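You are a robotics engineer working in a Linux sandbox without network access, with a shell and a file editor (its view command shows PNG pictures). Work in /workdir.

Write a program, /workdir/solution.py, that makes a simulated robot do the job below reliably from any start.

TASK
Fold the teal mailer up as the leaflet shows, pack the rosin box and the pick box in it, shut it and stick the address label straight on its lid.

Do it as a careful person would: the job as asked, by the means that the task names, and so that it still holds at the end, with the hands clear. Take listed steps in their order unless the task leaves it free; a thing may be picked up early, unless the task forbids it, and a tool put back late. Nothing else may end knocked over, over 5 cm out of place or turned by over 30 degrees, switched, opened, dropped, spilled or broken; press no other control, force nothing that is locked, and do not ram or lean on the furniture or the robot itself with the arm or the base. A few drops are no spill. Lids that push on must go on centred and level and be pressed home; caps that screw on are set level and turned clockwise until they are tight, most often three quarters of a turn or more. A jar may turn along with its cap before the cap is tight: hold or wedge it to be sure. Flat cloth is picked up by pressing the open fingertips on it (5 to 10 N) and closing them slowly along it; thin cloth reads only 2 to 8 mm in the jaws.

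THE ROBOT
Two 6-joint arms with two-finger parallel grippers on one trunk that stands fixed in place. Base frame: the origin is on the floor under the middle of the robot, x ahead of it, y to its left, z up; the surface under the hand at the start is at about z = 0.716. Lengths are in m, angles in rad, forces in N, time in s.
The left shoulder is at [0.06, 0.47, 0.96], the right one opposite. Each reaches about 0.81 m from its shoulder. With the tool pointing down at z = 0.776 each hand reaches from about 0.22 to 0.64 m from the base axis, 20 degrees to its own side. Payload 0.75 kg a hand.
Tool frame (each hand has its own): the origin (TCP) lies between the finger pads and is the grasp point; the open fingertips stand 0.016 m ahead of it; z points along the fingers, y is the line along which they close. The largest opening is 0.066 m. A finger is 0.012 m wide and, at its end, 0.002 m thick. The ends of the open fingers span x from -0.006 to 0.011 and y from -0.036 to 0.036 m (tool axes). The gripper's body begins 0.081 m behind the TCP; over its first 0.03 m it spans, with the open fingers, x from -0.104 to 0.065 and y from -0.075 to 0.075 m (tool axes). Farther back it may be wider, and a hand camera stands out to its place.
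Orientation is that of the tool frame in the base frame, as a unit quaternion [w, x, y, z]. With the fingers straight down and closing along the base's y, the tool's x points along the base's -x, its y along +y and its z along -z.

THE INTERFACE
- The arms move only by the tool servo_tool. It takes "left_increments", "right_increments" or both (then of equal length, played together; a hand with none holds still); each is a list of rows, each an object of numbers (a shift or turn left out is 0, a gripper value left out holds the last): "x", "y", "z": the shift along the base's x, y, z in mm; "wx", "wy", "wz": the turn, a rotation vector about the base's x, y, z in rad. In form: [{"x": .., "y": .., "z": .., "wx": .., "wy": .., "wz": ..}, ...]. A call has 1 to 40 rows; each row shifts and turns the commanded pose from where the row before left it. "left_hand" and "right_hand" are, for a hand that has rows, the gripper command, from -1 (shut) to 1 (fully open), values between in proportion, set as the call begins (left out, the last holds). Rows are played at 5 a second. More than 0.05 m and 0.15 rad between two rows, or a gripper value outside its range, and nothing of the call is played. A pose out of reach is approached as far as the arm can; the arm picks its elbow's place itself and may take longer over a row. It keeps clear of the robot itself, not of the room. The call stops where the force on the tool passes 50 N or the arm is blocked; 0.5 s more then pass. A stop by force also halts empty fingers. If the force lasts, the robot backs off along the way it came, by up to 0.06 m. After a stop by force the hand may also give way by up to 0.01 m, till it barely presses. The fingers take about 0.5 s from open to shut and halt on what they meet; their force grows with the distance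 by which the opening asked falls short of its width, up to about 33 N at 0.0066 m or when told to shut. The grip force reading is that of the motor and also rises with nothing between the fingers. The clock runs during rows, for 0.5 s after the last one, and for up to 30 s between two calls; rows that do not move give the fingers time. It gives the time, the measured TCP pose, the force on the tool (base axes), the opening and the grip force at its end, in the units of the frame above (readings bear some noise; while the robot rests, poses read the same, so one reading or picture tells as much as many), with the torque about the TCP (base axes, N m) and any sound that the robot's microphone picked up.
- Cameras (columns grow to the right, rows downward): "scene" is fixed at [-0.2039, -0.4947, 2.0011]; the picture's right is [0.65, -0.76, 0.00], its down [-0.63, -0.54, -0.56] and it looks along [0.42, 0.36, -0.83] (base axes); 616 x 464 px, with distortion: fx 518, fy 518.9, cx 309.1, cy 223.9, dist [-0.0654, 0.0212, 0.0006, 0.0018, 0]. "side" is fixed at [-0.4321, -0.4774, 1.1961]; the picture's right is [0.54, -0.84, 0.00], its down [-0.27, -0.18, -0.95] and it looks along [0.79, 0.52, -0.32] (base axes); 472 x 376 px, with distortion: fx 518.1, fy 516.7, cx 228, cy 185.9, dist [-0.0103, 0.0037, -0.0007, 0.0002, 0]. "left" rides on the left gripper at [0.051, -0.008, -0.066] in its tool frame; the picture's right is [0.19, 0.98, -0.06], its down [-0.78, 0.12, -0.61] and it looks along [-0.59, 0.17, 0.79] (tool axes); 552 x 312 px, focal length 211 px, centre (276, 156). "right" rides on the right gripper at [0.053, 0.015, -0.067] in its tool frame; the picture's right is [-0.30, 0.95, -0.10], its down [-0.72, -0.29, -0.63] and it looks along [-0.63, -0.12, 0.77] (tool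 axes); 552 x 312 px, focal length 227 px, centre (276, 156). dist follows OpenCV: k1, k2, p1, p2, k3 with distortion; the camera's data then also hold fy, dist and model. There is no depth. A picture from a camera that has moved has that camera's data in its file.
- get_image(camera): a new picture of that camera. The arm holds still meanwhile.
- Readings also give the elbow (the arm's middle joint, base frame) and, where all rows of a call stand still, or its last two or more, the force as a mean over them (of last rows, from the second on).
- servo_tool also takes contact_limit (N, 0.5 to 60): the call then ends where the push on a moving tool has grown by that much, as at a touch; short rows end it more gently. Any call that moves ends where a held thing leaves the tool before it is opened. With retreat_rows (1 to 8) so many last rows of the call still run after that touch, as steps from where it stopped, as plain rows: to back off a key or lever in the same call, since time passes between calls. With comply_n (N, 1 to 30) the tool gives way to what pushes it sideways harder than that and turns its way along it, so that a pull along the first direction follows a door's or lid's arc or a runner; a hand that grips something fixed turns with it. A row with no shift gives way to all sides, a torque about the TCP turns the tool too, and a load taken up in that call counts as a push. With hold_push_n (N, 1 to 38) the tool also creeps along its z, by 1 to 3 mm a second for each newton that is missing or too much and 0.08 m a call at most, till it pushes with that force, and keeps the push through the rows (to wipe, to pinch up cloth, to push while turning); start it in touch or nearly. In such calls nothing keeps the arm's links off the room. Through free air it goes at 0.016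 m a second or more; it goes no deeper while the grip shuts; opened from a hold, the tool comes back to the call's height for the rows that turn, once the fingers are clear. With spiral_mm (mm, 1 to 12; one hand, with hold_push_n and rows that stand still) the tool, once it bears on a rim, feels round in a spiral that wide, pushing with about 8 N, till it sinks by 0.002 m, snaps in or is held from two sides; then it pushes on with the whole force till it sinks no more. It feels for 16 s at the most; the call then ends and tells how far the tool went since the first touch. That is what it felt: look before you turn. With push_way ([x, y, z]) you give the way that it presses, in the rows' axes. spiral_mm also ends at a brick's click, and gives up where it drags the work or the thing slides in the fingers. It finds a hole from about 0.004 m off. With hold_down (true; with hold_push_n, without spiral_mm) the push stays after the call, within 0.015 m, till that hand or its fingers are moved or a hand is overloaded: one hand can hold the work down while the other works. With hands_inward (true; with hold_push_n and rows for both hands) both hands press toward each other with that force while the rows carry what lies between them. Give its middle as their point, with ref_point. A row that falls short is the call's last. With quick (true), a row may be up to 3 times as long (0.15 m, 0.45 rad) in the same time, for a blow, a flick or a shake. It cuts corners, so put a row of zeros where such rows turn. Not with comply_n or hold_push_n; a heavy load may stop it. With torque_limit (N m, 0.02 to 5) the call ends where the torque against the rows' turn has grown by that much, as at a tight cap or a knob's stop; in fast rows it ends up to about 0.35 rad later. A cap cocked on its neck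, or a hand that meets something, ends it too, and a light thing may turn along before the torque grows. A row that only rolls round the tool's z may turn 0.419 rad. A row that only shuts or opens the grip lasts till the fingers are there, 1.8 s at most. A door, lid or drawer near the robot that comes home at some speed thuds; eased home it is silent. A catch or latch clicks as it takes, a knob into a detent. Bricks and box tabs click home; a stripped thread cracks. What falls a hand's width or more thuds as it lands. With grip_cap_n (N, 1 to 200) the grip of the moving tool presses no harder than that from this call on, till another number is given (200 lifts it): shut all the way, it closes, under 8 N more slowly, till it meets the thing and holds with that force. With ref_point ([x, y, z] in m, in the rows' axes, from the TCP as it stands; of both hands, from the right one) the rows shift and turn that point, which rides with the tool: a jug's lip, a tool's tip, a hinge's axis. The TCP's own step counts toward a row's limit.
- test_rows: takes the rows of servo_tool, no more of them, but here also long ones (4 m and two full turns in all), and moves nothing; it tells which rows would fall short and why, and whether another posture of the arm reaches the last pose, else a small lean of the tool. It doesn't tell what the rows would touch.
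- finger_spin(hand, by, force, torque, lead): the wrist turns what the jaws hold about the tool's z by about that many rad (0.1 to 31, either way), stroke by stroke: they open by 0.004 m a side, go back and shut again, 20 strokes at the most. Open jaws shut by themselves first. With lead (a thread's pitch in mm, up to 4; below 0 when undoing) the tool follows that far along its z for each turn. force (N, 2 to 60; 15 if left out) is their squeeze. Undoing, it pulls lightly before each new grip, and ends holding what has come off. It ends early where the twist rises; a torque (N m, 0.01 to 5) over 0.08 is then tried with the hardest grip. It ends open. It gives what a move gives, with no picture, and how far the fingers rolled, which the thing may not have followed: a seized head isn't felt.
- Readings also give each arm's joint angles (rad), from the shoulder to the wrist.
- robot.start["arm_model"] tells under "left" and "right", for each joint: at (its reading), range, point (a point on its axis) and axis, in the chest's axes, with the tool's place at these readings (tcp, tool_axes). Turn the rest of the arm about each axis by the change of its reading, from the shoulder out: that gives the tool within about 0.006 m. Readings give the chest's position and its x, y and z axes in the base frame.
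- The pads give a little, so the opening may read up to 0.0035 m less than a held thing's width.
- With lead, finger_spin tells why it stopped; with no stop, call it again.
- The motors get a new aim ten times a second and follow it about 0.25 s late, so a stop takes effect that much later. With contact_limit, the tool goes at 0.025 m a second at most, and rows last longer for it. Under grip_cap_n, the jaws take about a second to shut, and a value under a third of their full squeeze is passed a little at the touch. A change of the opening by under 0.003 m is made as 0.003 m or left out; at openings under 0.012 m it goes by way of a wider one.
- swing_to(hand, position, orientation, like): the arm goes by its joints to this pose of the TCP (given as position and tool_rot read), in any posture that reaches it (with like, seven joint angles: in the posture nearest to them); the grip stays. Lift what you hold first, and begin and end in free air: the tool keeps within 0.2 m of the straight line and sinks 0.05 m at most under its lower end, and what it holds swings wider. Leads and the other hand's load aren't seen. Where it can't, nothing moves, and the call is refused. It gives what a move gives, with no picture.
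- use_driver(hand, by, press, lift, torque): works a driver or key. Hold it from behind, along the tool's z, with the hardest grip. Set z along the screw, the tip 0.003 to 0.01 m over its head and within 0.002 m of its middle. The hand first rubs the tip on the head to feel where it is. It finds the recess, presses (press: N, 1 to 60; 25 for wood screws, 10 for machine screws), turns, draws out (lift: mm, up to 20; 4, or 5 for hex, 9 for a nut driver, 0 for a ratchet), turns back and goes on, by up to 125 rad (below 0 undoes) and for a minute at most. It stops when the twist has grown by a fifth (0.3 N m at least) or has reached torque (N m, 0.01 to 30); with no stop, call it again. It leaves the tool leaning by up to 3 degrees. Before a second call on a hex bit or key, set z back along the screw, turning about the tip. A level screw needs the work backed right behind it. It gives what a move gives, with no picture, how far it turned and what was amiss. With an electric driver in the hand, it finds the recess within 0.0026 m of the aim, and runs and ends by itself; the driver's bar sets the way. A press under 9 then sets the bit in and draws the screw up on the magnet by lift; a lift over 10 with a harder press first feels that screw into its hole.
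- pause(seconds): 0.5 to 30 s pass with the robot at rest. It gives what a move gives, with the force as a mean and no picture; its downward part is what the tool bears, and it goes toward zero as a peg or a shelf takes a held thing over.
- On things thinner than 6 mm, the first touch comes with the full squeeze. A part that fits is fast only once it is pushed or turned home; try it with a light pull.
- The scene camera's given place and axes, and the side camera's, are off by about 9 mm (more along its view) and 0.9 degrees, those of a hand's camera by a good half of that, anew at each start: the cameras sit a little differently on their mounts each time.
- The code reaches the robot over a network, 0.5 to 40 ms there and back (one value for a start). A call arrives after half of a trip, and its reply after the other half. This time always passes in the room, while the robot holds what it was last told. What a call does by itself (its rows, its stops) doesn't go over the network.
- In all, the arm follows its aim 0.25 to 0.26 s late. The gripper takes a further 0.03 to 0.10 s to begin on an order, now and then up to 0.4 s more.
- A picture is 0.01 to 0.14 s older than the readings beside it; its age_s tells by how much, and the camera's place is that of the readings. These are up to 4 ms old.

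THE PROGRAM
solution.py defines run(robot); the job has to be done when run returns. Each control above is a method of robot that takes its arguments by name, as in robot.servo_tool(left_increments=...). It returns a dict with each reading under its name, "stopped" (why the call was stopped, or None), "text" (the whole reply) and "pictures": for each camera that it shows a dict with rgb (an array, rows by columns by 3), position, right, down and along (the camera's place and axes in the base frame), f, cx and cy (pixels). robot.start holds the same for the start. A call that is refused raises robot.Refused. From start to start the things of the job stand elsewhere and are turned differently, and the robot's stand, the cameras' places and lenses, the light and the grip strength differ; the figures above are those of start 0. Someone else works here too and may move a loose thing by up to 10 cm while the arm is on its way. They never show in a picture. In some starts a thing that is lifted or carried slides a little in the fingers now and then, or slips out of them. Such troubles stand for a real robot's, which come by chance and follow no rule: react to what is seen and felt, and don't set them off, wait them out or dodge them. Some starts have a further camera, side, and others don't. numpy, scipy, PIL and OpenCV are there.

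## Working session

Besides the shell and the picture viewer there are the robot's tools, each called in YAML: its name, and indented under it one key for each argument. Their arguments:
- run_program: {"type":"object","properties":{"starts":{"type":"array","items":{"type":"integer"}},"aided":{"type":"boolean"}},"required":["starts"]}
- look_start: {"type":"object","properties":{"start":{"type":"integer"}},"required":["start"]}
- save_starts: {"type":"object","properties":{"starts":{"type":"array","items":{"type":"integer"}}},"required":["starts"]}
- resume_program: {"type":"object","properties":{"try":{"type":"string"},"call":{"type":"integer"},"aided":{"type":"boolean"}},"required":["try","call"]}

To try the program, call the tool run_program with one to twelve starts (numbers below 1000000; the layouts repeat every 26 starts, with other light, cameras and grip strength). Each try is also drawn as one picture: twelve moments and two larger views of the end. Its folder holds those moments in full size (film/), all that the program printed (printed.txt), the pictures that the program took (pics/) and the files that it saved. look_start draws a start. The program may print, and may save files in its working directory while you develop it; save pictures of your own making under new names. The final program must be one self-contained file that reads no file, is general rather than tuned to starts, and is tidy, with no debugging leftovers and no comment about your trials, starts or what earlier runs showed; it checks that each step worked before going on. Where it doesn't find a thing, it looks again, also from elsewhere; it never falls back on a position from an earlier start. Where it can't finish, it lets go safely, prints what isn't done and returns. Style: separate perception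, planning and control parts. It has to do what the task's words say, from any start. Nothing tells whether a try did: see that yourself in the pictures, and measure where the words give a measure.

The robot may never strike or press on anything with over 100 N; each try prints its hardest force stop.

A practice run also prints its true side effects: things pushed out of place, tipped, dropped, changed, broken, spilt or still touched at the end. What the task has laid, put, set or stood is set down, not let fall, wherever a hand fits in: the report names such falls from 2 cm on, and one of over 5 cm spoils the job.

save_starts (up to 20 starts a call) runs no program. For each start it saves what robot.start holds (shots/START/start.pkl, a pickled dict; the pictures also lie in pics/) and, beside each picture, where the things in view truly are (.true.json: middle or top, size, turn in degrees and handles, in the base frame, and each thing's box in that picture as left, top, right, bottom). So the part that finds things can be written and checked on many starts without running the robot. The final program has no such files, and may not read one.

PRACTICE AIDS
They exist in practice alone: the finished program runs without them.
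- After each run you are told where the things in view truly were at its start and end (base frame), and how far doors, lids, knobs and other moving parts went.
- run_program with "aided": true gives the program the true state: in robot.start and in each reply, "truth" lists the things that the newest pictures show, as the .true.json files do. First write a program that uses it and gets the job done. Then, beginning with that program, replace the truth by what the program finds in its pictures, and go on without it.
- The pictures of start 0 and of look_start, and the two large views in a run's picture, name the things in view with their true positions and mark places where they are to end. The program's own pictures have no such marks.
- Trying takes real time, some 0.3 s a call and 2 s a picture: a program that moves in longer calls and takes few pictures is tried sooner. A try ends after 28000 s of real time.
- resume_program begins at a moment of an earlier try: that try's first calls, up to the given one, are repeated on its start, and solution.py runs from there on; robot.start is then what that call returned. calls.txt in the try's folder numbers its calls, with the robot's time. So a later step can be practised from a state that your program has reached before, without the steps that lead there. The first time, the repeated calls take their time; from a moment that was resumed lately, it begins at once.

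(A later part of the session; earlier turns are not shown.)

```bash
cd /workdir && cat src/g_job.py
```

```text
# ======================================================================================
# The job
# ======================================================================================

ASIDE = Place(300, -85, 260)
CALIBRATION = (Place(40, 50, 170, fore=-5, twist=90), Place(30, -10, 130, out=15, twist=63), Place(10, 40, 110),
               Place(115, 10, 70, out=25), Place(120, -50, 75, fore=-10, twist=-59), Place(100, -40, 60, out=10),
               Place(110, 60, 65, out=30, twist=90), Place(120, 0, 90, out=-5, twist=121),
               Place(100, -20, 200, out=10, fore=12, twist=100))
OVERLOOK = (Place(200, -45, 210), Place(350, -45, 210), Place(500, -65, 210))
TRIES = 5

# What shows that a step worked: the degrees at which its creases usually rest and by how much they may fall short,
# the number of tabs that have clicked home by then, and the box that is in the mailer.
# A step that was cut short is done again, unless it can be done only once and has worked all the same.
Step = namedtuple("Step", "words work hands creases short clicks box once", defaults=({}, 0, 0, None, False))


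class Job(Handling):
    def __init__(self, robot):
        world = World(robot.start)
        super().__init__(world, Arms(robot, world))
        self.done = 0

    def agenda(self):
        """The steps that are still to do, in the leaflet's order."""
        things = self.bench.things if self.bench else {}
        takers = {name: [plan_box_grip(self.room, name, things[name])[1]] if name in things else HANDS for name in BOXES}
        labeller = [plan_label_grip(self.room, things["feeder"] * LABEL_ON_FEEDER)[0]] if "feeder" in things else HANDS
        return [
            Step("raise the back wall", Folding.raise_back_wall, HANDS, {"back": 41}, 16, once=True),
            Step("fold the back wall", Folding.fold_back_wall, HANDS, {"back": 90}, 11),
            Step("fold the front wall", Folding.fold_front_wall, HANDS, {"front": 89}, 11),
            *[Step(f"fold the {side} ears in", Folding.fold_ears, [side], {f"{side} front ear": 94, f"{side} back ear": 94}, 35)
              for side in HANDS],
            *[Step(f"roll the {side} side wall in", Folding.fold_side, [side],
                   {f"{side} {part}": 90 for part in ("outer", "top", "inner")}, 20, clicks, once=True)
              for side, clicks in zip(HANDS, (2, 4))],
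            *[Step(f"pack the {name}", partial(Handling.pack, name=name), takers[name], box=name, once=True) for name in BOX_SEATS],
            Step("fold the tuck flap", Folding.fold_tuck, HANDS, {"tuck": 87}, 22),
            *[Step(f"fold the lid's {side} wing", Folding.fold_wing, [side], {f"{side} wing": 94}, 16) for side in HANDS[::-1]],
            Step("shut the lid", Folding.shut_lid, HANDS, {"lid": 91}, 7),
            Step("lay the label on the lid", Handling.lay_label, labeller),
            Step("press the label down", Handling.press_label, [OTHER[labeller[0]]]),
        ][self.done:]

    # ---- looking -----------------------------------------------------------------------

    def ahead(self, x=0.385, y=0.0):
        """The hands in the frame that a mailer lying square in front of the robot would have."""
        return self.at(Pose([x, y, self.world.mailer.p[2]]).turned(-np.pi / 2))

    def tour(self, hand, hands, places):
        """A picture from each of the places that the hand can reach."""
        for place in places:
            try:
                hands.fly(hand, place, opening=66)
            except Trouble:
                continue
            yield self.arms.look(hand)
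        self.ahead().fly(hand, ASIDE)

    def calibrate(self):
        """Learn the errors of arms and cameras from views of the flat blank. Gives the widest of these views."""
        world, arms = self.world, self.arms
        arms.move({hand: self.ahead().poses(hand, [ASIDE]) for hand in HANDS}, free=True)
        views = [arms.look(camera) for camera in (*world.fixed, *HANDS)]
        score, pose = locate_blank(world, views)
        self.check(score > 0.5, "the mailer is not in sight")
        world.assume_mailer(pose, 12 * MM, 0.05)
        wide = {view.camera: view for view in views}
        for camera in world.fixed:
            world.see_mailer(wide[camera])
        over = self.ahead(*np.clip(pose([0, 0.03, 0])[:2], (0.32, -0.08), (0.37, 0.06)))
        for hand in HANDS:
            for count, view in enumerate(self.tour(hand, over, CALIBRATION)):
                if count < 2:
                    world.see_fingers(view)
                good, sought = world.see_mailer(view, 0.45)
                if good < 0.45 * sought:
                    self.survey(hand)
                wide[hand] = view
        return list(wide.values())

    def look_around(self, earlier=()):
        """Find the things on the table from above."""
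        bench = self.bench
        views = [view for hand in HANDS for view in self.tour(hand, self.ahead(), OVERLOOK)]
        views += [self.arms.look(camera) for camera in self.world.fixed]
        bench.map_table([*views, *earlier])
        if earlier:
            bench.find_stand()
            bench.find_wall()
        bench.find_feeder(views)
        for name in self.loose_boxes():
            bench.find_box(name, views)

    def loose_boxes(self):
        return [step.box for step in self.agenda() if step.box]

    def prepare(self):
        views = self.calibrate()
        self.bench = Bench(self.world, views)
        self.look_around(views)

    # ---- making room -------------------------------------------------------------------

    def park(self):
        for hand in HANDS:
            options = [(hand, [PARKED.moved(x=x, y=y)]) for x, y in ((0, 0), (-40, -40), (40, 0), (0, 50), (-70, -70))]
            self.fly(hand, *roomiest(self.room, options, 66, [self.world.mailer])[1], opening=66)

    def clear_boxes(self, busy):
        """Carry the boxes out of the work area. Returns whether any lay in it."""
        things = self.bench.things
        grips = {name: plan_box_grip(self.room, name, things[name]) for name in self.loose_boxes()
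                 if name in things and busy.query(things[name].p[:2])[0] < np.hypot(*BOXES[name][:2]) / 2 + 0.025}
        for name in sorted(grips, key=lambda name: -grips[name][0]):
            hand = grips[name][1]
            self.take_box(hand, name)
            spot = plan_parking(self.room, self.bench, busy, name, hand, things[name]) or things[name]
            self.move_box(hand, spot)
            things[name] = spot
        return bool(grips)

    def make_room(self, steps):
        """Clear the boxes away and slide the mailer until the first of the steps has room. Gives the hand for it."""
        sweeps = rehearse(self.world, steps)
        for _ in range(5):
            plan = plan_stations(self.room, sweeps)
            station, hand = plan[0]
            if (station or not steps[0].box) and self.clear_boxes(work_area(self.world, plan, sweeps)) and not station:
                self.park()
            if not station:
                break
            for goal in plan_slide(self.room, station):
                if all(map(self.stands, HANDS)):
                    self.carry(goal)
                else:
                    self.drag(goal)
                self.park()
                self.survey(*HANDS)
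        return hand

    # ---- doing the steps ---------------------------------------------------------------

    def back_off(self):
        """Set down what is held, let go, and draw the hands out the way that they point; a hand that holds the mailer goes last."""
        for hand, (frame, width) in list(self.carried.items()):
            with suppress(Trouble):
                if abs(self.grip(hand, 0) - width) < 5:
                    self.arms.move({hand: self.world.tip(hand).shifted(40 * MM * EZ)}, carrying=True)
                    self.move_box(hand, frame)
        self.carried.clear()
        for hand in sorted(HANDS, key=self.force):
            tip = self.world.tip(hand)
            clear = tip.shifted(10 * MM * EZ - 75 * MM * tip.R[:, 2])
            with suppress(Trouble):
                self.arms.move({hand: [tip, tip.shifted(4 * MM * EZ), clear]}, speed=0.06,
                               grip={hand: self.world.opening[hand] + 22 * MM}, grip_cap_n=200)
            with suppress(Trouble):
                self.ahead().fly(hand, ASIDE, opening=66)

    def inspect(self, step):
        """Look whether the step has had its effect. Gives the pictures."""
        self.expect(step.creases, 4)
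        doubtful = step.creases and not 0 < step.clicks <= self.clicks()
        views = self.survey(*HANDS, guesses=[{name: share * angle for name, angle in step.creases.items()}
                                             for share in (0.05, 0.55) if doubtful])
        for name, angle in step.creases.items():
            self.check(self.angle(name) > angle - step.short, f"the {name} crease is at {self.angle(name):.0f} degrees")
        self.check(self.clicks() >= step.clicks, "a tab has not clicked into its slot")
        self.check(not step.box or self.bench.packed(step.box), f"the {step.box} is not in the mailer")
        return views

    def recover(self, step):
        """Get clear and take stock after some trouble. Returns whether the step can count as done."""
        self.back_off()
        with suppress(Trouble):
            self.survey(*HANDS, guesses=[step.creases])
        try:
            self.look_around()
            self.park()
            self.inspect(step)
        except Trouble:
            return False
        return step.once

    def do_next_step(self):
        for tries_left in reversed(range(TRIES)):
            steps = self.agenda()
            try:
                steps[0].work(self, self.make_room(steps))
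                views = self.inspect(steps[0])
                for name in set(self.loose_boxes()) - {steps[0].box}:
                    self.bench.follow_box(name, views)
                break
            except Trouble as trouble:
                if not tries_left:
                    raise
                print(f"Trying again to {steps[0].words}: {trouble}.")
                if self.recover(steps[0]):
                    break
        self.done += 1

    def work(self):
        self.prepare()
        while self.agenda():
            self.do_next_step()


def run(robot):
    job = Job(robot)
    try:
        job.work()
        print("Done: the mailer is folded, packed, shut and labelled.")
    except (Trouble, robot.Refused) as trouble:
        job.back_off()
        print(f"Stopped: {trouble}. Not done: {', '.join(step.words for step in job.agenda())}.")
```

```bash
cd /workdir && sed -n 1,330p src/f_skills.py
```

```text
# ======================================================================================
# Skills: what the hands do
# ======================================================================================

PARKED = Place(225, -72, 150, out=12, fore=10, twist=20)
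BITE = 57.5         # an opening (mm) a little short of a flap's length, so that a finger that slips stops soon
HOLD_FORCE = 38     # as the robot reads it, with the joints' friction
HOLD_FLOOR = Place(40, -15, 5, out=44)
HOLD_FLAP = Place(146, 0, 5, out=44)
HOLD_WALL = Place(72, -12, 69, out=74)
BOX_SEATS = {"pick box": Pose([27 * MM, 1 * MM, CARD / 2]), "rosin box": Pose([-29 * MM, 1 * MM, CARD / 2])}
LABEL_SEAT = Pose([20 * MM, 1 * MM, 64.5 * MM])
LABEL_WATCH = Place(75, 0, 43, out=8)


class Hands:
    """Moves the hands through places in a frame: the mailer's, unless another is given."""

    def __init__(self, world, arms):
        self.world, self.arms, self.bench, self.frame = world, arms, None, None

    @property
    def room(self):
        return Room(self.world, self.bench.things)

    def at(self, frame):
        twin = copy.copy(self)
        twin.frame = frame
        return twin

    def poses(self, hand, places):
        return [(self.frame or self.world.mailer) * place.pose(hand) for place in places]

    def go(self, hand, *places, opening=None, **options):
        turn = (self.frame or self.world.mailer).R
        self.arms.move({hand: self.poses(hand, places)}, push={hand: [(place.wrench(hand) @ turn.T).ravel() for place in places]},
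                       grip=None if opening is None else {hand: opening * MM}, **options)

    def fly(self, hand, first, *places, opening=None, **options):
        poses = self.poses(hand, (first, *places))
        self.arms.move({hand: self.arms.swing(hand, poses[0]) + poses[1:]}, speed=0.2, free=True,
                       grip=None if opening is None else {hand: opening * MM}, **options)

    def settle(self, hand, *places, within=1.5, opening=None, **options):
        self.arms.reach({hand: self.poses(hand, places)}, within * MM,
                        grip=None if opening is None else {hand: opening * MM}, **options)

    def point(self, hand, place):
        """Where the point of the hand that the place speaks of is now (mailer's frame, mm, as for the right hand)."""
        on_hand = place.pose(hand).inverse()(place.but(aside=0).pose(hand).p)
        return (self.world.mailer.inverse() * self.world.tip(hand))(on_hand) * [SIDE[hand], 1, 1] / MM

    def grip(self, hand, opening, **options):
        return self.arms.grip(hand, opening * MM, **options) / MM

    def force(self, hand):
        return self.arms.force(hand)

    def wait(self, seconds):
        self.arms.robot.pause(seconds=seconds)

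    def clicks(self):
        return self.arms.heard.count("click")

    def survey(self, *hands, guesses=()):
        """Find the mailer and its creases anew, with the fixed cameras and those of these hands."""
        views = [self.arms.look(camera) for camera in (*self.world.fixed, *hands)]
        raised = ["front"] if self.angle("front") > 45 else []
        raised += ["back", "lid", "tuck", "left wing", "right wing"] if self.angle("back") > 15 else []
        guesses = [{name: self.angle(name) for name in raised} | guess for guess in ({}, *guesses)]
        self.check(self.world.find_mailer(views, list(filter(None, guesses))), "the mailer does not look as it should")
        return views

    def aim(self, hand):
        """A last look before the hand touches the mailer."""
        before = self.world.mailer
        self.survey(hand)
        self.check(np.linalg.norm(before.twist_to(self.world.mailer) * [1, 1, 0, 0, 0, 0.15]) < 25 * MM, "the mailer has moved")

    def expect(self, degrees, spread=8):
        self.world.assume_creases(degrees, spread)

    def angle(self, crease):
        return self.world.creases[crease] / DEG

    def check(self, condition, complaint):
        if not condition:
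            raise Trouble(complaint)


class Folding(Hands):
    """The folding steps. Each begins and ends with both hands parked beside the mailer."""

    def stands(self, side):
        return bool(self.angle(side + " outer") > 70)

    def hold_place(self, hand):
        return HOLD_WALL if self.stands(hand) else HOLD_FLAP

    @staticmethod
    def above(place):
        return place.moved(x=60, y=-15, z=30) if place.values["z"] > 50 else place.moved(x=5, z=100)

    def hold(self, hand, place=None):
        place = place or self.hold_place(hand)
        self.fly(hand, self.above(place), place.moved(z=10), opening=50 if place is HOLD_WALL else 60)
        press = 10
        self.go(hand, place, place.but(press=press), speed=0.04)
        for _ in range(2):
            press += (HOLD_FORCE - self.force(hand)) / 2.5
            self.go(hand, place.but(press=press))

    def unhold(self, hand, place=None):
        place = place or self.hold_place(hand)
        self.go(hand, place, place.moved(z=5), place.moved(z=15), self.above(place))
        self.fly(hand, PARKED, opening=66)

    def let_go(self, hand, held=None):
        self.fly(hand, PARKED, opening=66)
        self.unhold(OTHER[hand], held)

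    def pinch(self, hand, pivot, lean, way):
        """One finger presses at the pivot, the other bites a flat flap's edge and lifts it. Returns whether it held."""
        def leaning(angle, opening=66, press=0):
            return pivot.but(**{lean: way * angle}, press=press, aside=np.sign(pivot.values["aside"]) * opening / 2)

        self.fly(hand, pivot.moved(z=100), pivot.moved(z=30), opening=66)
        self.aim(hand)
        self.settle(hand, pivot.moved(z=5))
        self.go(hand, pivot, pivot.but(press=16), speed=0.03)
        card = self.point(hand, pivot)[2]
        self.go(hand, leaning(-4.2, press=16))
        table = self.point(hand, leaning(0, -66))[2]
        level = np.clip((table - card) / 66 / DEG, -3.2, -2) + 0.2
        self.go(hand, leaning(level, press=15), leaning(level, press=19))
        self.grip(hand, BITE, grip_cap_n=9)
        lifting = [leaning(level + lift, 61, 19 + lift) for lift in (0.3, 0.6, 0.9, 1.2)]
        pivot = pivot.moved(**{"y": -3 * way} if lean == "fore" else {"x": -3})
        self.go(hand, *lifting, *[leaning(angle, 61, 20) for angle in (1, 5, 10, 16, 22)])
        opening = self.grip(hand, BITE)
        self.go(hand, leaning(22, press=8), leaning(22), leaning(22).moved(z=5), leaning(22).moved(z=60), opening=66, grip_cap_n=200)
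        return BITE + 0.7 < opening < 64.5

    def pinch_up(self, *how):
        """Raise a flat flap by the few degrees that let a finger under it."""
        for _ in range(3):
            if self.pinch(*how):
                break

    def raise_back_wall(self, hand):
        """Hook a finger behind the back ear and lift the wall by it."""
        if self.angle("back") < 10:
            self.pinch_up(hand, Place(106, 51.3, 1.5, aside=-33), "fore", 1)
            self.expect({"back": 4, hand + " back ear": 0}, 3)
        raised = self.angle("back")
        reach, height = polar(65.2, raised)
        hook = Place(107, 54 + reach, max(height - 10, -1), out=5, fore=-6, aside=27)
        self.fly(hand, hook.moved(z=60), hook.moved(z=40), opening=54)
        self.hold(OTHER[hand], HOLD_FLOOR)
        self.aim(hand)
        self.settle(hand, hook.moved(z=15), hook.moved(z=3))
        path = [hook.but(press=3), hook.moved(y=-9, forward=2.5), hook.moved(y=-9, z=1, forward=2.5)]
        for angle in np.linspace(raised + 11, 88, 7):
            fore = max(-6, angle - 68)
            reach, height = polar(61, angle) - polar(np.interp(angle, (45, 75), (2, 7)), 85 + fore)
            path.append(hook.but(x=105, y=51 + reach, z=height, fore=fore, out=np.interp(angle, (15, 60), (5, 22)), forward=2.5))
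        self.go(hand, *path)
        self.wait(6)
        back = [place.moved(y=1, z=4).but(forward=0) for place in path[:-5:-1]]
        self.go(hand, *back, back[-1].moved(x=8, z=31), back[-1].moved(x=70, y=-30, z=71))
        self.expect({hand + " back ear": 10})
        self.let_go(hand, HOLD_FLOOR)

    def fold_back_wall(self, hand):
        def pushing(angle):
            reach, height = polar(np.interp(angle, (45, 110), (90, 63)), angle) - polar(4, angle + 90)
            return Place(np.interp(angle, (45, 110), (66, 71)), 54 + reach, height, out=np.interp(angle, (130, 160), (66, 58)))

        self.hold(OTHER[hand])
        behind = pushing(45).but(y=180, z=32, out=64)
        self.fly(hand, behind.moved(x=120, y=-60, z=70), opening=0)
        self.aim(hand)
        self.go(hand, behind.moved(x=85, z=10), behind, free=True)
        self.go(hand, behind.but(y=155, z=58), *map(pushing, np.linspace(45, 163, 14)), pushing(163).but(press=4))
        self.wait(20)
        self.go(hand, *map(pushing, np.linspace(150, 75, 7)), pushing(75).moved(y=35), pushing(75).moved(x=110, y=35, z=20))
        self.expect({"left back ear": -15, "right back ear": -15})
        self.expect({"lid": 0, "tuck": 0, "left wing": 0, "right wing": 0}, 3)
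        self.let_go(hand)

    def fold_front_wall(self, hand):
        if self.angle("front") < 45:
            self.expect({"front": 1}, 2)
            self.pinch_up(hand, Place(99, -51.3, 1.5, aside=33), "fore", -1)
            self.expect({"front": 6}, 4)
        raised = min(self.angle("front"), 70)
        reach, height = polar(61, raised)
        hook = Place(-5, -60.3 - reach, max(height - 13, -1), out=5, fore=5, aside=-33)

        def pushing(angle):
            reach, height = polar(61, angle) - polar(13, max(angle, 60)) - polar(1.5, angle + 90)
            return hook.but(y=-52 - reach, z=height, out=8, fore=np.interp(angle, (30, 150), (5, 30)),
                            aside=-33 if angle < 70 else -22, forward=-1 if angle < 70 else 0)

        self.fly(hand, hook.moved(z=60, out=3), opening=66)
        self.hold(OTHER[hand])
        self.aim(hand)
        self.settle(hand, hook.moved(z=20), hook.moved(z=3))
        self.go(hand, hook.but(press=3), hook.moved(y=12, forward=-1.5), *map(pushing, np.arange(raised + 19, 69, 10)), speed=0.1)
        self.go(hand, *map(pushing, range(75, 136, 10)), speed=0.1, opening=44)
        self.go(hand, *map(pushing, range(140, 166, 5)), *[pushing(165).but(press=press) for press in (1, 2, 3, 4)])
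        self.wait(12)
        self.go(hand, *map(pushing, range(165, 94, -10)), pushing(85).but(y=-70, z=55), pushing(85).but(y=-75, z=75),
                pushing(85).but(x=100, y=-80, z=100), speed=0.15)
        self.expect({"left front ear": -25, "right front ear": -25}, 12)
        self.let_go(hand)

    def fold_ears(self, hand):
        self.hold(OTHER[hand])
        self.aim(hand)
        for end in (1, -1):
            track = ((36, -26, 10, 46), (39, 0, 11, 47), (34, 22, 19, 52), (25, 35, 26, 55), (12, 40, 32, 58),
                     (-3, 38, 35, 60), (-16, 31, 36, 61), (-23, 19, 37, 62))
            path = [Place(90 + x, end * (54 - y), z, out=out, aside=-24 * end) for x, y, z, out in track]
            start = path[0].but(x=100, y=106 * end, z=16, out=50, aside=0)
            self.fly(hand, start.moved(x=55, z=100), start.moved(x=30, z=50), start, opening=0)
            self.go(hand, start.but(x=115, y=96 * end), path[0].but(aside=0), path[1].but(aside=0))
            self.go(hand, path[2], opening=48)
            self.go(hand, *path[3:], speed=0.03)
            pinch = path[-1].but(y=end * 50, aside=0)
            self.go(hand, pinch, pinch, pinch, opening=9)
            self.wait(2)
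            self.go(hand, *path[:2:-1], path[3].moved(x=22, z=15), path[3].moved(x=30, z=85), opening=48)
        self.expect({"front": 85, "back": 84}, 4)
        self.let_go(hand)

    def roll_side(self, hand):
        """Curl the side over and press its top flat, so that all three creases keep some of their bend."""
        if self.angle(hand + " inner") < 45:
            self.pinch_up(hand, Place(159, 0, 1.5, twist=-90, aside=33), "out", -1)
            self.expect({hand + " inner": 6}, 4)
        hook = Place(227, -8, 3, out=4, fore=4, twist=-90, aside=-33)
        self.fly(hand, hook.moved(z=45), opening=66)
        self.hold(OTHER[hand])
        self.aim(hand)
        self.go(hand, hook, free=True)
        curl = ((216, 3), (211, 22), (200, 45), (180, 73), (150, 92), (115, 104), (85, 104))
        self.go(hand, *[hook.but(x=x, z=z, fore=np.interp(x, (120, 200), (16, 4))) for x, z in curl])
        self.go(hand, hook.but(x=140, z=125, fore=16), hook.but(x=240, y=-20, z=135))
        top = Place(62, 15, 74, out=72)
        self.fly(hand, top.but(x=215, z=130, out=25), top.but(x=200, z=62, out=30), opening=14)
        self.go(hand, top.but(x=165, z=62, out=38), top.but(x=135, z=80, out=50), top.but(x=100, z=98, out=66), top.but(x=70, z=97), top.but(z=85, press=2),
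                top.but(press=10), speed=0.08)
        self.go(hand, top.but(z=68, press=20))
        self.wait(8)
        self.go(hand, top, top.moved(z=20), top.moved(x=80, z=50), top.moved(x=150, y=-30, z=70))
        self.expect({hand + " outer": 50, hand + " top": 53, hand + " inner": 36})

    def square_front(self, hand):
        """Nudge the front wall upright: if it leans out, its ears' corners prop up the side walls' tops."""
        nudge = Place(35, -53, 50, out=10, fore=10, aside=-22)
        self.fly(hand, nudge.but(x=120, y=-75, z=125), nudge.but(y=-78, z=90), nudge.but(y=-78), opening=44)
        self.go(hand, nudge, nudge, nudge.but(y=-70), speed=0.04)
        self.go(hand, nudge.but(y=-72, z=90), nudge.but(x=120, y=-70, z=125))

    def lock_side(self, hand):
        def pushing(angle):
            reach, height = polar(np.interp(angle, (50, 80), (62, 54)), angle) + polar(2.5, angle - 90)
            return Place(93.2 + reach, -3, height, out=17, fore=8, twist=-90, aside=-25)

        def squeezing(lean, opening, depth):
            place = pushing(90).but(out=lean, aside=-opening / 2)
            x, z = np.array([96, 64.5]) - polar(depth, 90 - lean) - polar(0.089 * depth * (lean < 0), -lean)
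            return place.but(x=max(x, 97) if lean > 0 else x, z=z)

        enough = 2 + 2 * self.stands(OTHER[hand])
        shut, astride = squeezing(-19, 21, 36), Place(89, -3, 32, out=-15, fore=8, twist=-90)
        if self.stands(hand):
            self.fly(hand, astride.but(x=130, y=-20, z=120, out=0), astride.but(z=80, out=0), squeezing(-10, 50, 20), opening=50)
        else:
            self.fly(hand, pushing(30).moved(x=80, z=100), pushing(30).moved(x=35, z=30), opening=50)
            self.go(hand, *map(pushing, (45, 55, 65, 76, 88)), squeezing(8, 50, 12), squeezing(-10, 50, 20))
        for lean, opening, depth in ((-24, 42, 32), (-24, 33, 34), (-22, 26, 35), (-19, 0, 36)):
            self.go(hand, squeezing(lean, max(opening, 21), depth), opening=opening)
        self.go(hand, shut, opening=0, grip_cap_n=8)
        for force in (12, 18, 23, 28, 33):
            if self.clicks() < enough:
                self.go(hand, shut.but(press=force, inward=-3))
        self.go(hand, shut.moved(z=4))
        self.go(hand, astride, opening=40, grip_cap_n=200)
        self.go(hand, astride.but(z=45, out=-8), astride.but(z=80, out=0), astride.but(x=130, y=-20, z=120, out=0))
        self.check(self.clicks() >= enough, "the tabs did not click into their slots")

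    def fold_side(self, hand):
        if self.angle(hand + " outer") < 25:
            self.roll_side(hand)
        else:
            self.hold(OTHER[hand])
            self.aim(hand)
        if not self.stands(OTHER[hand]):
            self.square_front(hand)
        self.lock_side(hand)
        self.expect({f"{hand} {end} ear": 90 for end in ("front", "back")}, 1)
        self.expect({"front": 89, "back": 89}, 2)
        self.let_go(hand)

    def fold_tuck(self, hand):
        """Take the tuck flap by its side edge and roll it over with the wrist."""
        self.hold(OTHER[hand])
        self.aim(hand)
        _, y, z = panel_poses(Pose(), self.world.creases)["tuck"](PANELS["tuck"].pivot) / MM
        first = max(0, self.angle("back") + self.angle("lid") + self.angle("tuck") - 90)

        def rolled(angle):
            up, ahead = polar(32, angle)
            return Place(54, y - ahead, z + up, out=90, twist=180, fore=angle)

        self.fly(hand, rolled(first).but(x=150, y=0, z=230), rolled(first).but(x=105), opening=40)
        self.settle(hand, rolled(first))
        self.grip(hand, 0)
        self.go(hand, *[rolled(angle).moved(fore=min(angle, 12)) for angle in np.linspace(first + 10, 150, 15)], opening=0)
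        self.wait(8)
        self.go(hand, *map(rolled, np.linspace(140, 90, 6)))
        self.go(hand, rolled(90), rolled(90), rolled(90).but(x=100), rolled(90).moved(x=110, y=-30), opening=36)
        self.expect({hand + " wing": -8})
        self.expect({"lid": 0}, 4)
        self.let_go(hand)

    def fold_wing(self, hand):
        self.hold(OTHER[hand])
```

```bash
cd /workdir && sed -n 330,600p src/f_skills.py
```

```text
        self.hold(OTHER[hand])
        self.aim(hand)
        _, y, z = panel_poses(Pose(), self.world.creases)["lid"]([0, 172 * MM, 0]) / MM
        track = ((42, 0), (37, 23), (27, 37), (13, 43), (-3, 41), (-17, 33), (-24, 20))
        path = [Place(82 + x, y - ahead, z, out=72, aside=-24) for x, ahead in track]
        start = path[0].but(y=y + 22, aside=0)
        self.fly(hand, start.moved(x=70, y=-50, z=20), start.moved(x=40), start, opening=0)
        self.go(hand, path[0].but(aside=0))
        self.go(hand, path[1], opening=48)
        self.go(hand, *path[2:], speed=0.04)
        pinch = path[-1].but(y=y - 4, aside=0)
        self.go(hand, pinch, pinch, pinch, opening=9)
        self.wait(1)
        self.go(hand, *path[:2:-1], path[2], path[2].moved(x=50), opening=48)
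        self.expect({"lid": 0}, 4)
        self.let_go(hand)

    def shut_lid(self, hand):
        """Bring the lid down with one fingertip on it and the other bending the tuck flap under."""
        creases = self.world.creases
        hinge = np.array([54.0, 0]) + polar(63, creases["back"] / DEG)

        def touching(lid, tuck):
            crease = hinge + polar(104.7, 90 + lid)
            return (crease - polar(42, 90 + lid) + polar(1.5, lid),
                    crease + polar(26, 90 + lid + tuck) + polar(1.5, lid + tuck))

        def wedge(lid, tuck, opening=None):
            on_lid, on_tuck = touching(lid, tuck)
            lean = np.arctan2(*(on_lid - on_tuck)[::-1]) / DEG
            return Place(10, *on_tuck, out=np.interp(lid, (0, 45), (28, 10)), fore=max(lean, -12), aside=-(opening or np.linalg.norm(on_lid - on_tuck)) / 2)

        def pressing(lid, fore, opening):
            return Place(10, *touching(lid, 0)[0], out=10, fore=fore, aside=opening / 2)

        lid, tuck = (creases["back"] + creases["lid"]) / DEG - 90, creases["tuck"] / DEG
        if lid < 63:
            low = max(44, lid)
            self.fly(hand, wedge(lid, tuck, 48).moved(x=120, y=-40, z=40), opening=48)
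            self.settle(hand, wedge(lid, tuck, 48).moved(z=35), wedge(lid, tuck, 48).moved(z=8))
            self.go(hand, *[wedge(a, b, 48).but(press=4) for a, b in np.linspace((lid, tuck), (low, 100), 8)], speed=0.04)
            self.go(hand, wedge(max(low, 47), 112).but(press=4), opening=42)
            self.go(hand, wedge(max(low, 50), 125).but(press=4), opening=36)
            self.go(hand, *[wedge(max(low, angle), 125).but(press=4) for angle in (56, 62, 68, 73)], speed=0.04)
            self.go(hand, pressing(74, 10, 44).but(press=3), opening=44)
        else:
            self.fly(hand, pressing(lid, -2, 54).moved(z=40), opening=54)
        self.go(hand, pressing(75, -2, 54).but(press=3), opening=54)
        self.go(hand, *[pressing(angle, -2, 54).but(press=5) for angle in (80, 85, 90)], speed=0.04)
        self.go(hand, pressing(90, -2, 54).but(press=14))
        self.wait(5)
        self.go(hand, pressing(90, -2, 54), pressing(90, -2, 54).moved(z=70))
        self.fly(hand, PARKED, opening=66)
        self.expect({"tuck": 90, "left wing": 92, "right wing": 92}, 2)


class Handling(Folding):
    """Moves whole things: the mailer, the boxes and the label."""

    def __init__(self, world, arms):
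        super().__init__(world, arms)
        self.carried = {}   # for a hand that holds a box: where it took it, and the box's width in mm

    def drag(self, goal, pull=3, press=6, lean=5):
        """Slide the mailer under two fingertips that press on flat parts of it."""
        stations, spots, paths, pushes = way_between(self.world.mailer, goal), {}, {}, {}
        for hand in HANDS:
            options = [Place(145, -18, 1.5, twist=-90)] + [Place(195, -25, 1.5, twist=twist) for twist in (-90, 90, 130, -130)]
            if self.angle(hand + " outer") + self.angle(hand + " inner") > 15:
                options = [Place(72, -15, 1.5, out=8, fore=8, twist=-90)]
            elif self.angle("back") < 10:
                options = [Place(x, y, 1.5, twist=twist) for x, y in ((135, 0), (135, 35), (190, 0), (190, 35), (112, 85), (100, 165))
                           for twist in (90, 130, -90)]
            _, (spots[hand],) = roomiest(self.room, [(hand, [spot]) for spot in options], 0, stations)
            upright = [station * spots[hand].pose(hand) for station in stations[:1] * 2 + stations]
            way = unit(upright[-1].p - upright[0].p)
            paths[hand] = [pose.nudged(np.r_[0, 0, 0, cross(EZ, way) * lean * DEG]) for pose in upright]
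            pushes[hand] = [np.r_[along * way - down * EZ, 0, 0, 0] for along, down in [(0, 0), (0, press)] + [(pull, press)] * 7]
            self.fly(hand, spots[hand].but(x=210, z=130), spots[hand].but(z=85), opening=0)
        self.arms.move({hand: path[0].shifted(10 * MM * EZ) for hand, path in paths.items()}, free=True)
        self.arms.move(paths, speed=0.06, push=pushes)
        self.world.assume_mailer(goal, 6 * MM, 0.04)
        self.arms.move({hand: paths[hand][-1:] + self.poses(hand, [spot.but(z=85), spot.but(x=210, z=130)])
                        for hand, spot in spots.items()})

    def carry(self, goal, squeeze=5):
        """Move the mailer, once its side walls stand, between the fingertips of both hands."""
        stations, paths, pushes = way_between(self.world.mailer, goal), {}, {}
        side = Place(96, -12, 38, out=52, inward=squeeze)
        for hand in HANDS:
            places = [(stations[0], side)] + [(station, side.moved(z=5)) for station in stations] + [(goal, side)]
            paths[hand] = [frame * place.pose(hand) for frame, place in places]
            pushes[hand] = [(place.wrench(hand) @ frame.R.T).ravel() for frame, place in places]
            self.fly(hand, side.but(x=150, z=100, inward=0), side.but(x=104, inward=0), opening=56)
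        self.arms.move(paths, speed=0.06, push=pushes)
        self.world.assume_mailer(goal, 6 * MM, 0.04)
        self.arms.move({hand: self.poses(hand, [side.but(x=106), side.but(x=150, z=100)]) for hand in HANDS}, speed=0.08)

    def take_box(self, hand, name):
        """Grip a box and lift it a little."""
        things, width = self.bench.things, BOXES[name][0] / MM
        self.check(name in things, f"the {name} is not in sight")
        things[name] = plan_box_grip(self.room, name, things[name], [hand])[2]
        for height in (120, 45, 28):
            self.at(things[name]).fly(hand, BOX_GRIP.moved(z=height), opening=66)
            self.check(self.bench.trace_box(name, self.arms.look(hand)), f"the {name} is not where it was")
        near = self.at(things[name])
        near.settle(hand, BOX_GRIP.moved(z=23), within=2.5, opening=width + 18)
        near.go(hand, BOX_GRIP, speed=0.06)
        held = self.grip(hand, 0, grip_cap_n=12)
        self.check(abs(held - width) < 8, f"the fingers missed the {name}")
        self.carried[hand] = near.frame, held
        near.go(hand, BOX_GRIP.moved(z=BOX_LIFT), carrying=True)

    def put_box(self, hand, frame):
        """Set the held box down in the frame and draw the hand up."""
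        near, width = self.at(frame), self.carried[hand][1]
        self.check(abs(self.grip(hand, 0) - width) < 5, "a box slipped from the fingers")
        near.go(hand, BOX_GRIP.moved(z=8), BOX_GRIP.but(press=3), speed=0.06, carrying=True)
        self.grip(hand, width + 9, grip_cap_n=200)
        del self.carried[hand]
        near.go(hand, BOX_GRIP.moved(z=75))

    def move_box(self, hand, goal):
        """Carry the held box low over the table and set it down."""
        start = self.world.tip(hand) * BOX_GRIP.moved(z=BOX_LIFT).pose(hand).inverse()
        self.arms.move({hand: [frame * BOX_GRIP.moved(z=BOX_LIFT).pose(hand) for frame in way_between(start, goal)]}, carrying=True)
        self.put_box(hand, goal)
        self.at(goal).go(hand, BOX_GRIP.moved(z=120))

    def pack(self, hand, name):
        self.take_box(hand, name)
        self.fly(hand, BOX_GRIP.moved(x=215, z=BOX_LIFT + 5), carrying=True)
        self.aim(OTHER[hand])
        self.go(hand, BOX_GRIP.moved(x=150, y=-5, z=78), carrying=True)
        seat = self.world.mailer * BOX_SEATS[name]
        self.at(seat).settle(hand, BOX_GRIP.moved(z=76), within=2, carrying=True)
        self.put_box(hand, seat)
        self.grip(hand, 66)
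        self.see_packed(hand, name, seat)
        self.go(hand, BOX_GRIP.moved(x=170, y=-20, z=110))
        self.fly(hand, PARKED)

    def see_packed(self, hand, name, seat):
        self.bench.things[name] = seat
        self.check(self.bench.trace_box(name, self.arms.look(hand)) and self.bench.packed(name), f"the {name} is not in the mailer")

    def take_label(self, hand):
        """Peel the label off its feeder. Gives the hand's place in the label's frame."""
        self.check("feeder" in self.bench.things, "the label is not in sight")
        label, views = self.bench.things["feeder"] * LABEL_ON_FEEDER, []
        for place in (Place(0, -20, 70, out=5, twist=90), Place(40, -15, 45, out=45, twist=90)):
            self.at(label).fly(hand, place, opening=66)
            views.append(self.arms.look(hand))
        self.check(self.bench.trace_label(views), "the label is not where it was")
        near = self.at(self.bench.things["feeder"] * LABEL_ON_FEEDER)
        _, (over, beside, grip) = plan_label_grip(self.room, near.frame, [hand])
        near.fly(hand, over, opening=20)
        near.settle(hand, beside)
        near.settle(hand, grip, within=2)
        self.grip(hand, 0)
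        near.go(hand, *[grip.moved(y=y, z=z) for y, z in ((2, 15), (8, 35), (20, 60), (20, 90))], speed=0.04)
        return grip

    def see_label(self, hand):
        """Where this hand's camera sees the label on the lid."""
        view = self.arms.look(hand)
        self.world.loosen_mailer(2 * MM, 0.015)
        self.world.see_mailer(view)
        seat = self.world.mailer * LABEL_SEAT
        self.check(self.bench.shows_label(view, seat), "the label is not on the lid")
        pose, _, plain = trace_rectangle([view], seat, LABEL, 0.08)
        return pose if plain > 0.3 else seat

    def lay_label(self, hand):
        """Lay the label straight on the lid; the other hand watches, and tacks it down before it is let go."""
        grip, helper = self.take_label(hand).but(z=3.5, out=64), OTHER[hand]
        self.expect({"back": 90, "lid": 91, "tuck": 89, "left wing": 92, "right wing": 92}, 0.5)
        self.survey(helper)
        seat = frame = self.world.mailer * LABEL_SEAT
        self.at(seat).fly(helper, LABEL_WATCH, opening=66)
        self.at(frame).fly(hand, grip.moved(x=-5, y=7, z=70), grip.moved(x=-5, y=7, z=45))
        self.at(frame).go(hand, grip.moved(x=-2, y=3, z=25), grip.moved(z=10), grip, speed=0.03)
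        for _ in range(3):
            seen = self.see_label(helper)
            seat = self.world.mailer * LABEL_SEAT
            error = seen.twist_to(seat)
            if np.linalg.norm(error[:2]) < 3 * MM and abs(error[5]) < 1.5 * DEG:
                break
            frame = seat * seen.inverse() * frame
            self.at(frame).go(hand, grip.moved(z=8), grip, speed=0.03)
        tack, loose = Place(15, 7, 0, out=25), grip.but(aside=-3)
        self.at(seat).go(helper, tack.moved(z=12), opening=40, free=True)
        self.at(seat).go(helper, tack, tack.but(press=10), speed=0.03)
        self.at(frame).go(hand, loose, opening=6)
        self.at(frame).go(hand, loose.moved(x=25, y=-10), speed=0.02)
        self.at(frame).go(hand, loose.moved(x=80, y=-20, z=50))
        self.fly(hand, PARKED, opening=66)
        self.at(seat).go(helper, tack, tack.moved(z=20))
        self.fly(helper, PARKED, opening=66)

    def press_label(self, hand):
        """Dab all over the label with both fingertips, working away from where it already sticks."""
        self.at(self.world.mailer * LABEL_SEAT).fly(hand, LABEL_WATCH, opening=66)
        label = self.at(self.see_label(hand))
        dabs = [Place(x, y, 0, out=10) for line, x in enumerate(np.linspace(24, -24, 5))
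                for y in np.linspace(17, -17, 5) * (-1) ** line]
        label.go(hand, *[dab.but(z=z, press=0 if z else 7) for dab in dabs for z in (5, 4, 0, 0, 5, 5)], opening=42)
        label.go(hand, LABEL_WATCH, opening=66)
        askew = wrap(self.see_label(hand).yaw - self.world.mailer.yaw)
        self.fly(hand, PARKED)
        self.check(abs(askew) < 5 * DEG, "the label sits askew")


class Rehearsal(Handling):
    """Goes through a step without the robot, to learn how much room it takes."""

    def __init__(self, world):
        super().__init__(copy.deepcopy(world), None)
        self.tracks = {hand: [(PARKED.pose(hand), FULL_OPENING)] for hand in HANDS}

    def sweep(self, step, hand):
        card = card_points(self.world.creases)
        step.work(self, hand)
        self.expect(step.creases)
        return Sweep(self.tracks, card)

    def go(self, hand, *places, opening=None, **_):
        track, to_mailer = self.tracks[hand], self.world.mailer.inverse()
        track += [(to_mailer * pose, track[-1][1] if opening is None else opening * MM) for pose in self.poses(hand, places)]

    fly = settle = go

    def point(self, hand, place):
        return [place.values[axis] for axis in "xyz"]

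    def grip(self, hand, opening, **_):
        return 60

    def force(self, hand):
        return HOLD_FORCE

    def clicks(self):
        return 0

    def take_box(self, hand, name):
        self.carried[hand] = None, 60

    def take_label(self, hand):
        return Place(18, -35, 0, twist=90, swing=18)

    def see_label(self, hand):
        return self.world.mailer * LABEL_SEAT

    def skip(self, *_):
        pass

    wait = survey = check = see_packed = skip


def rehearse(world, steps):
    """For each of the steps in turn, its sweep for each hand that may do it."""
    sweeps = []
    for step in steps:
        tries = {hand: Rehearsal(world) for hand in step.hands}
        sweeps.append({hand: tries[hand].sweep(step, hand) for hand in step.hands})
        world = tries[step.hands[0]].world
    return sweeps
```

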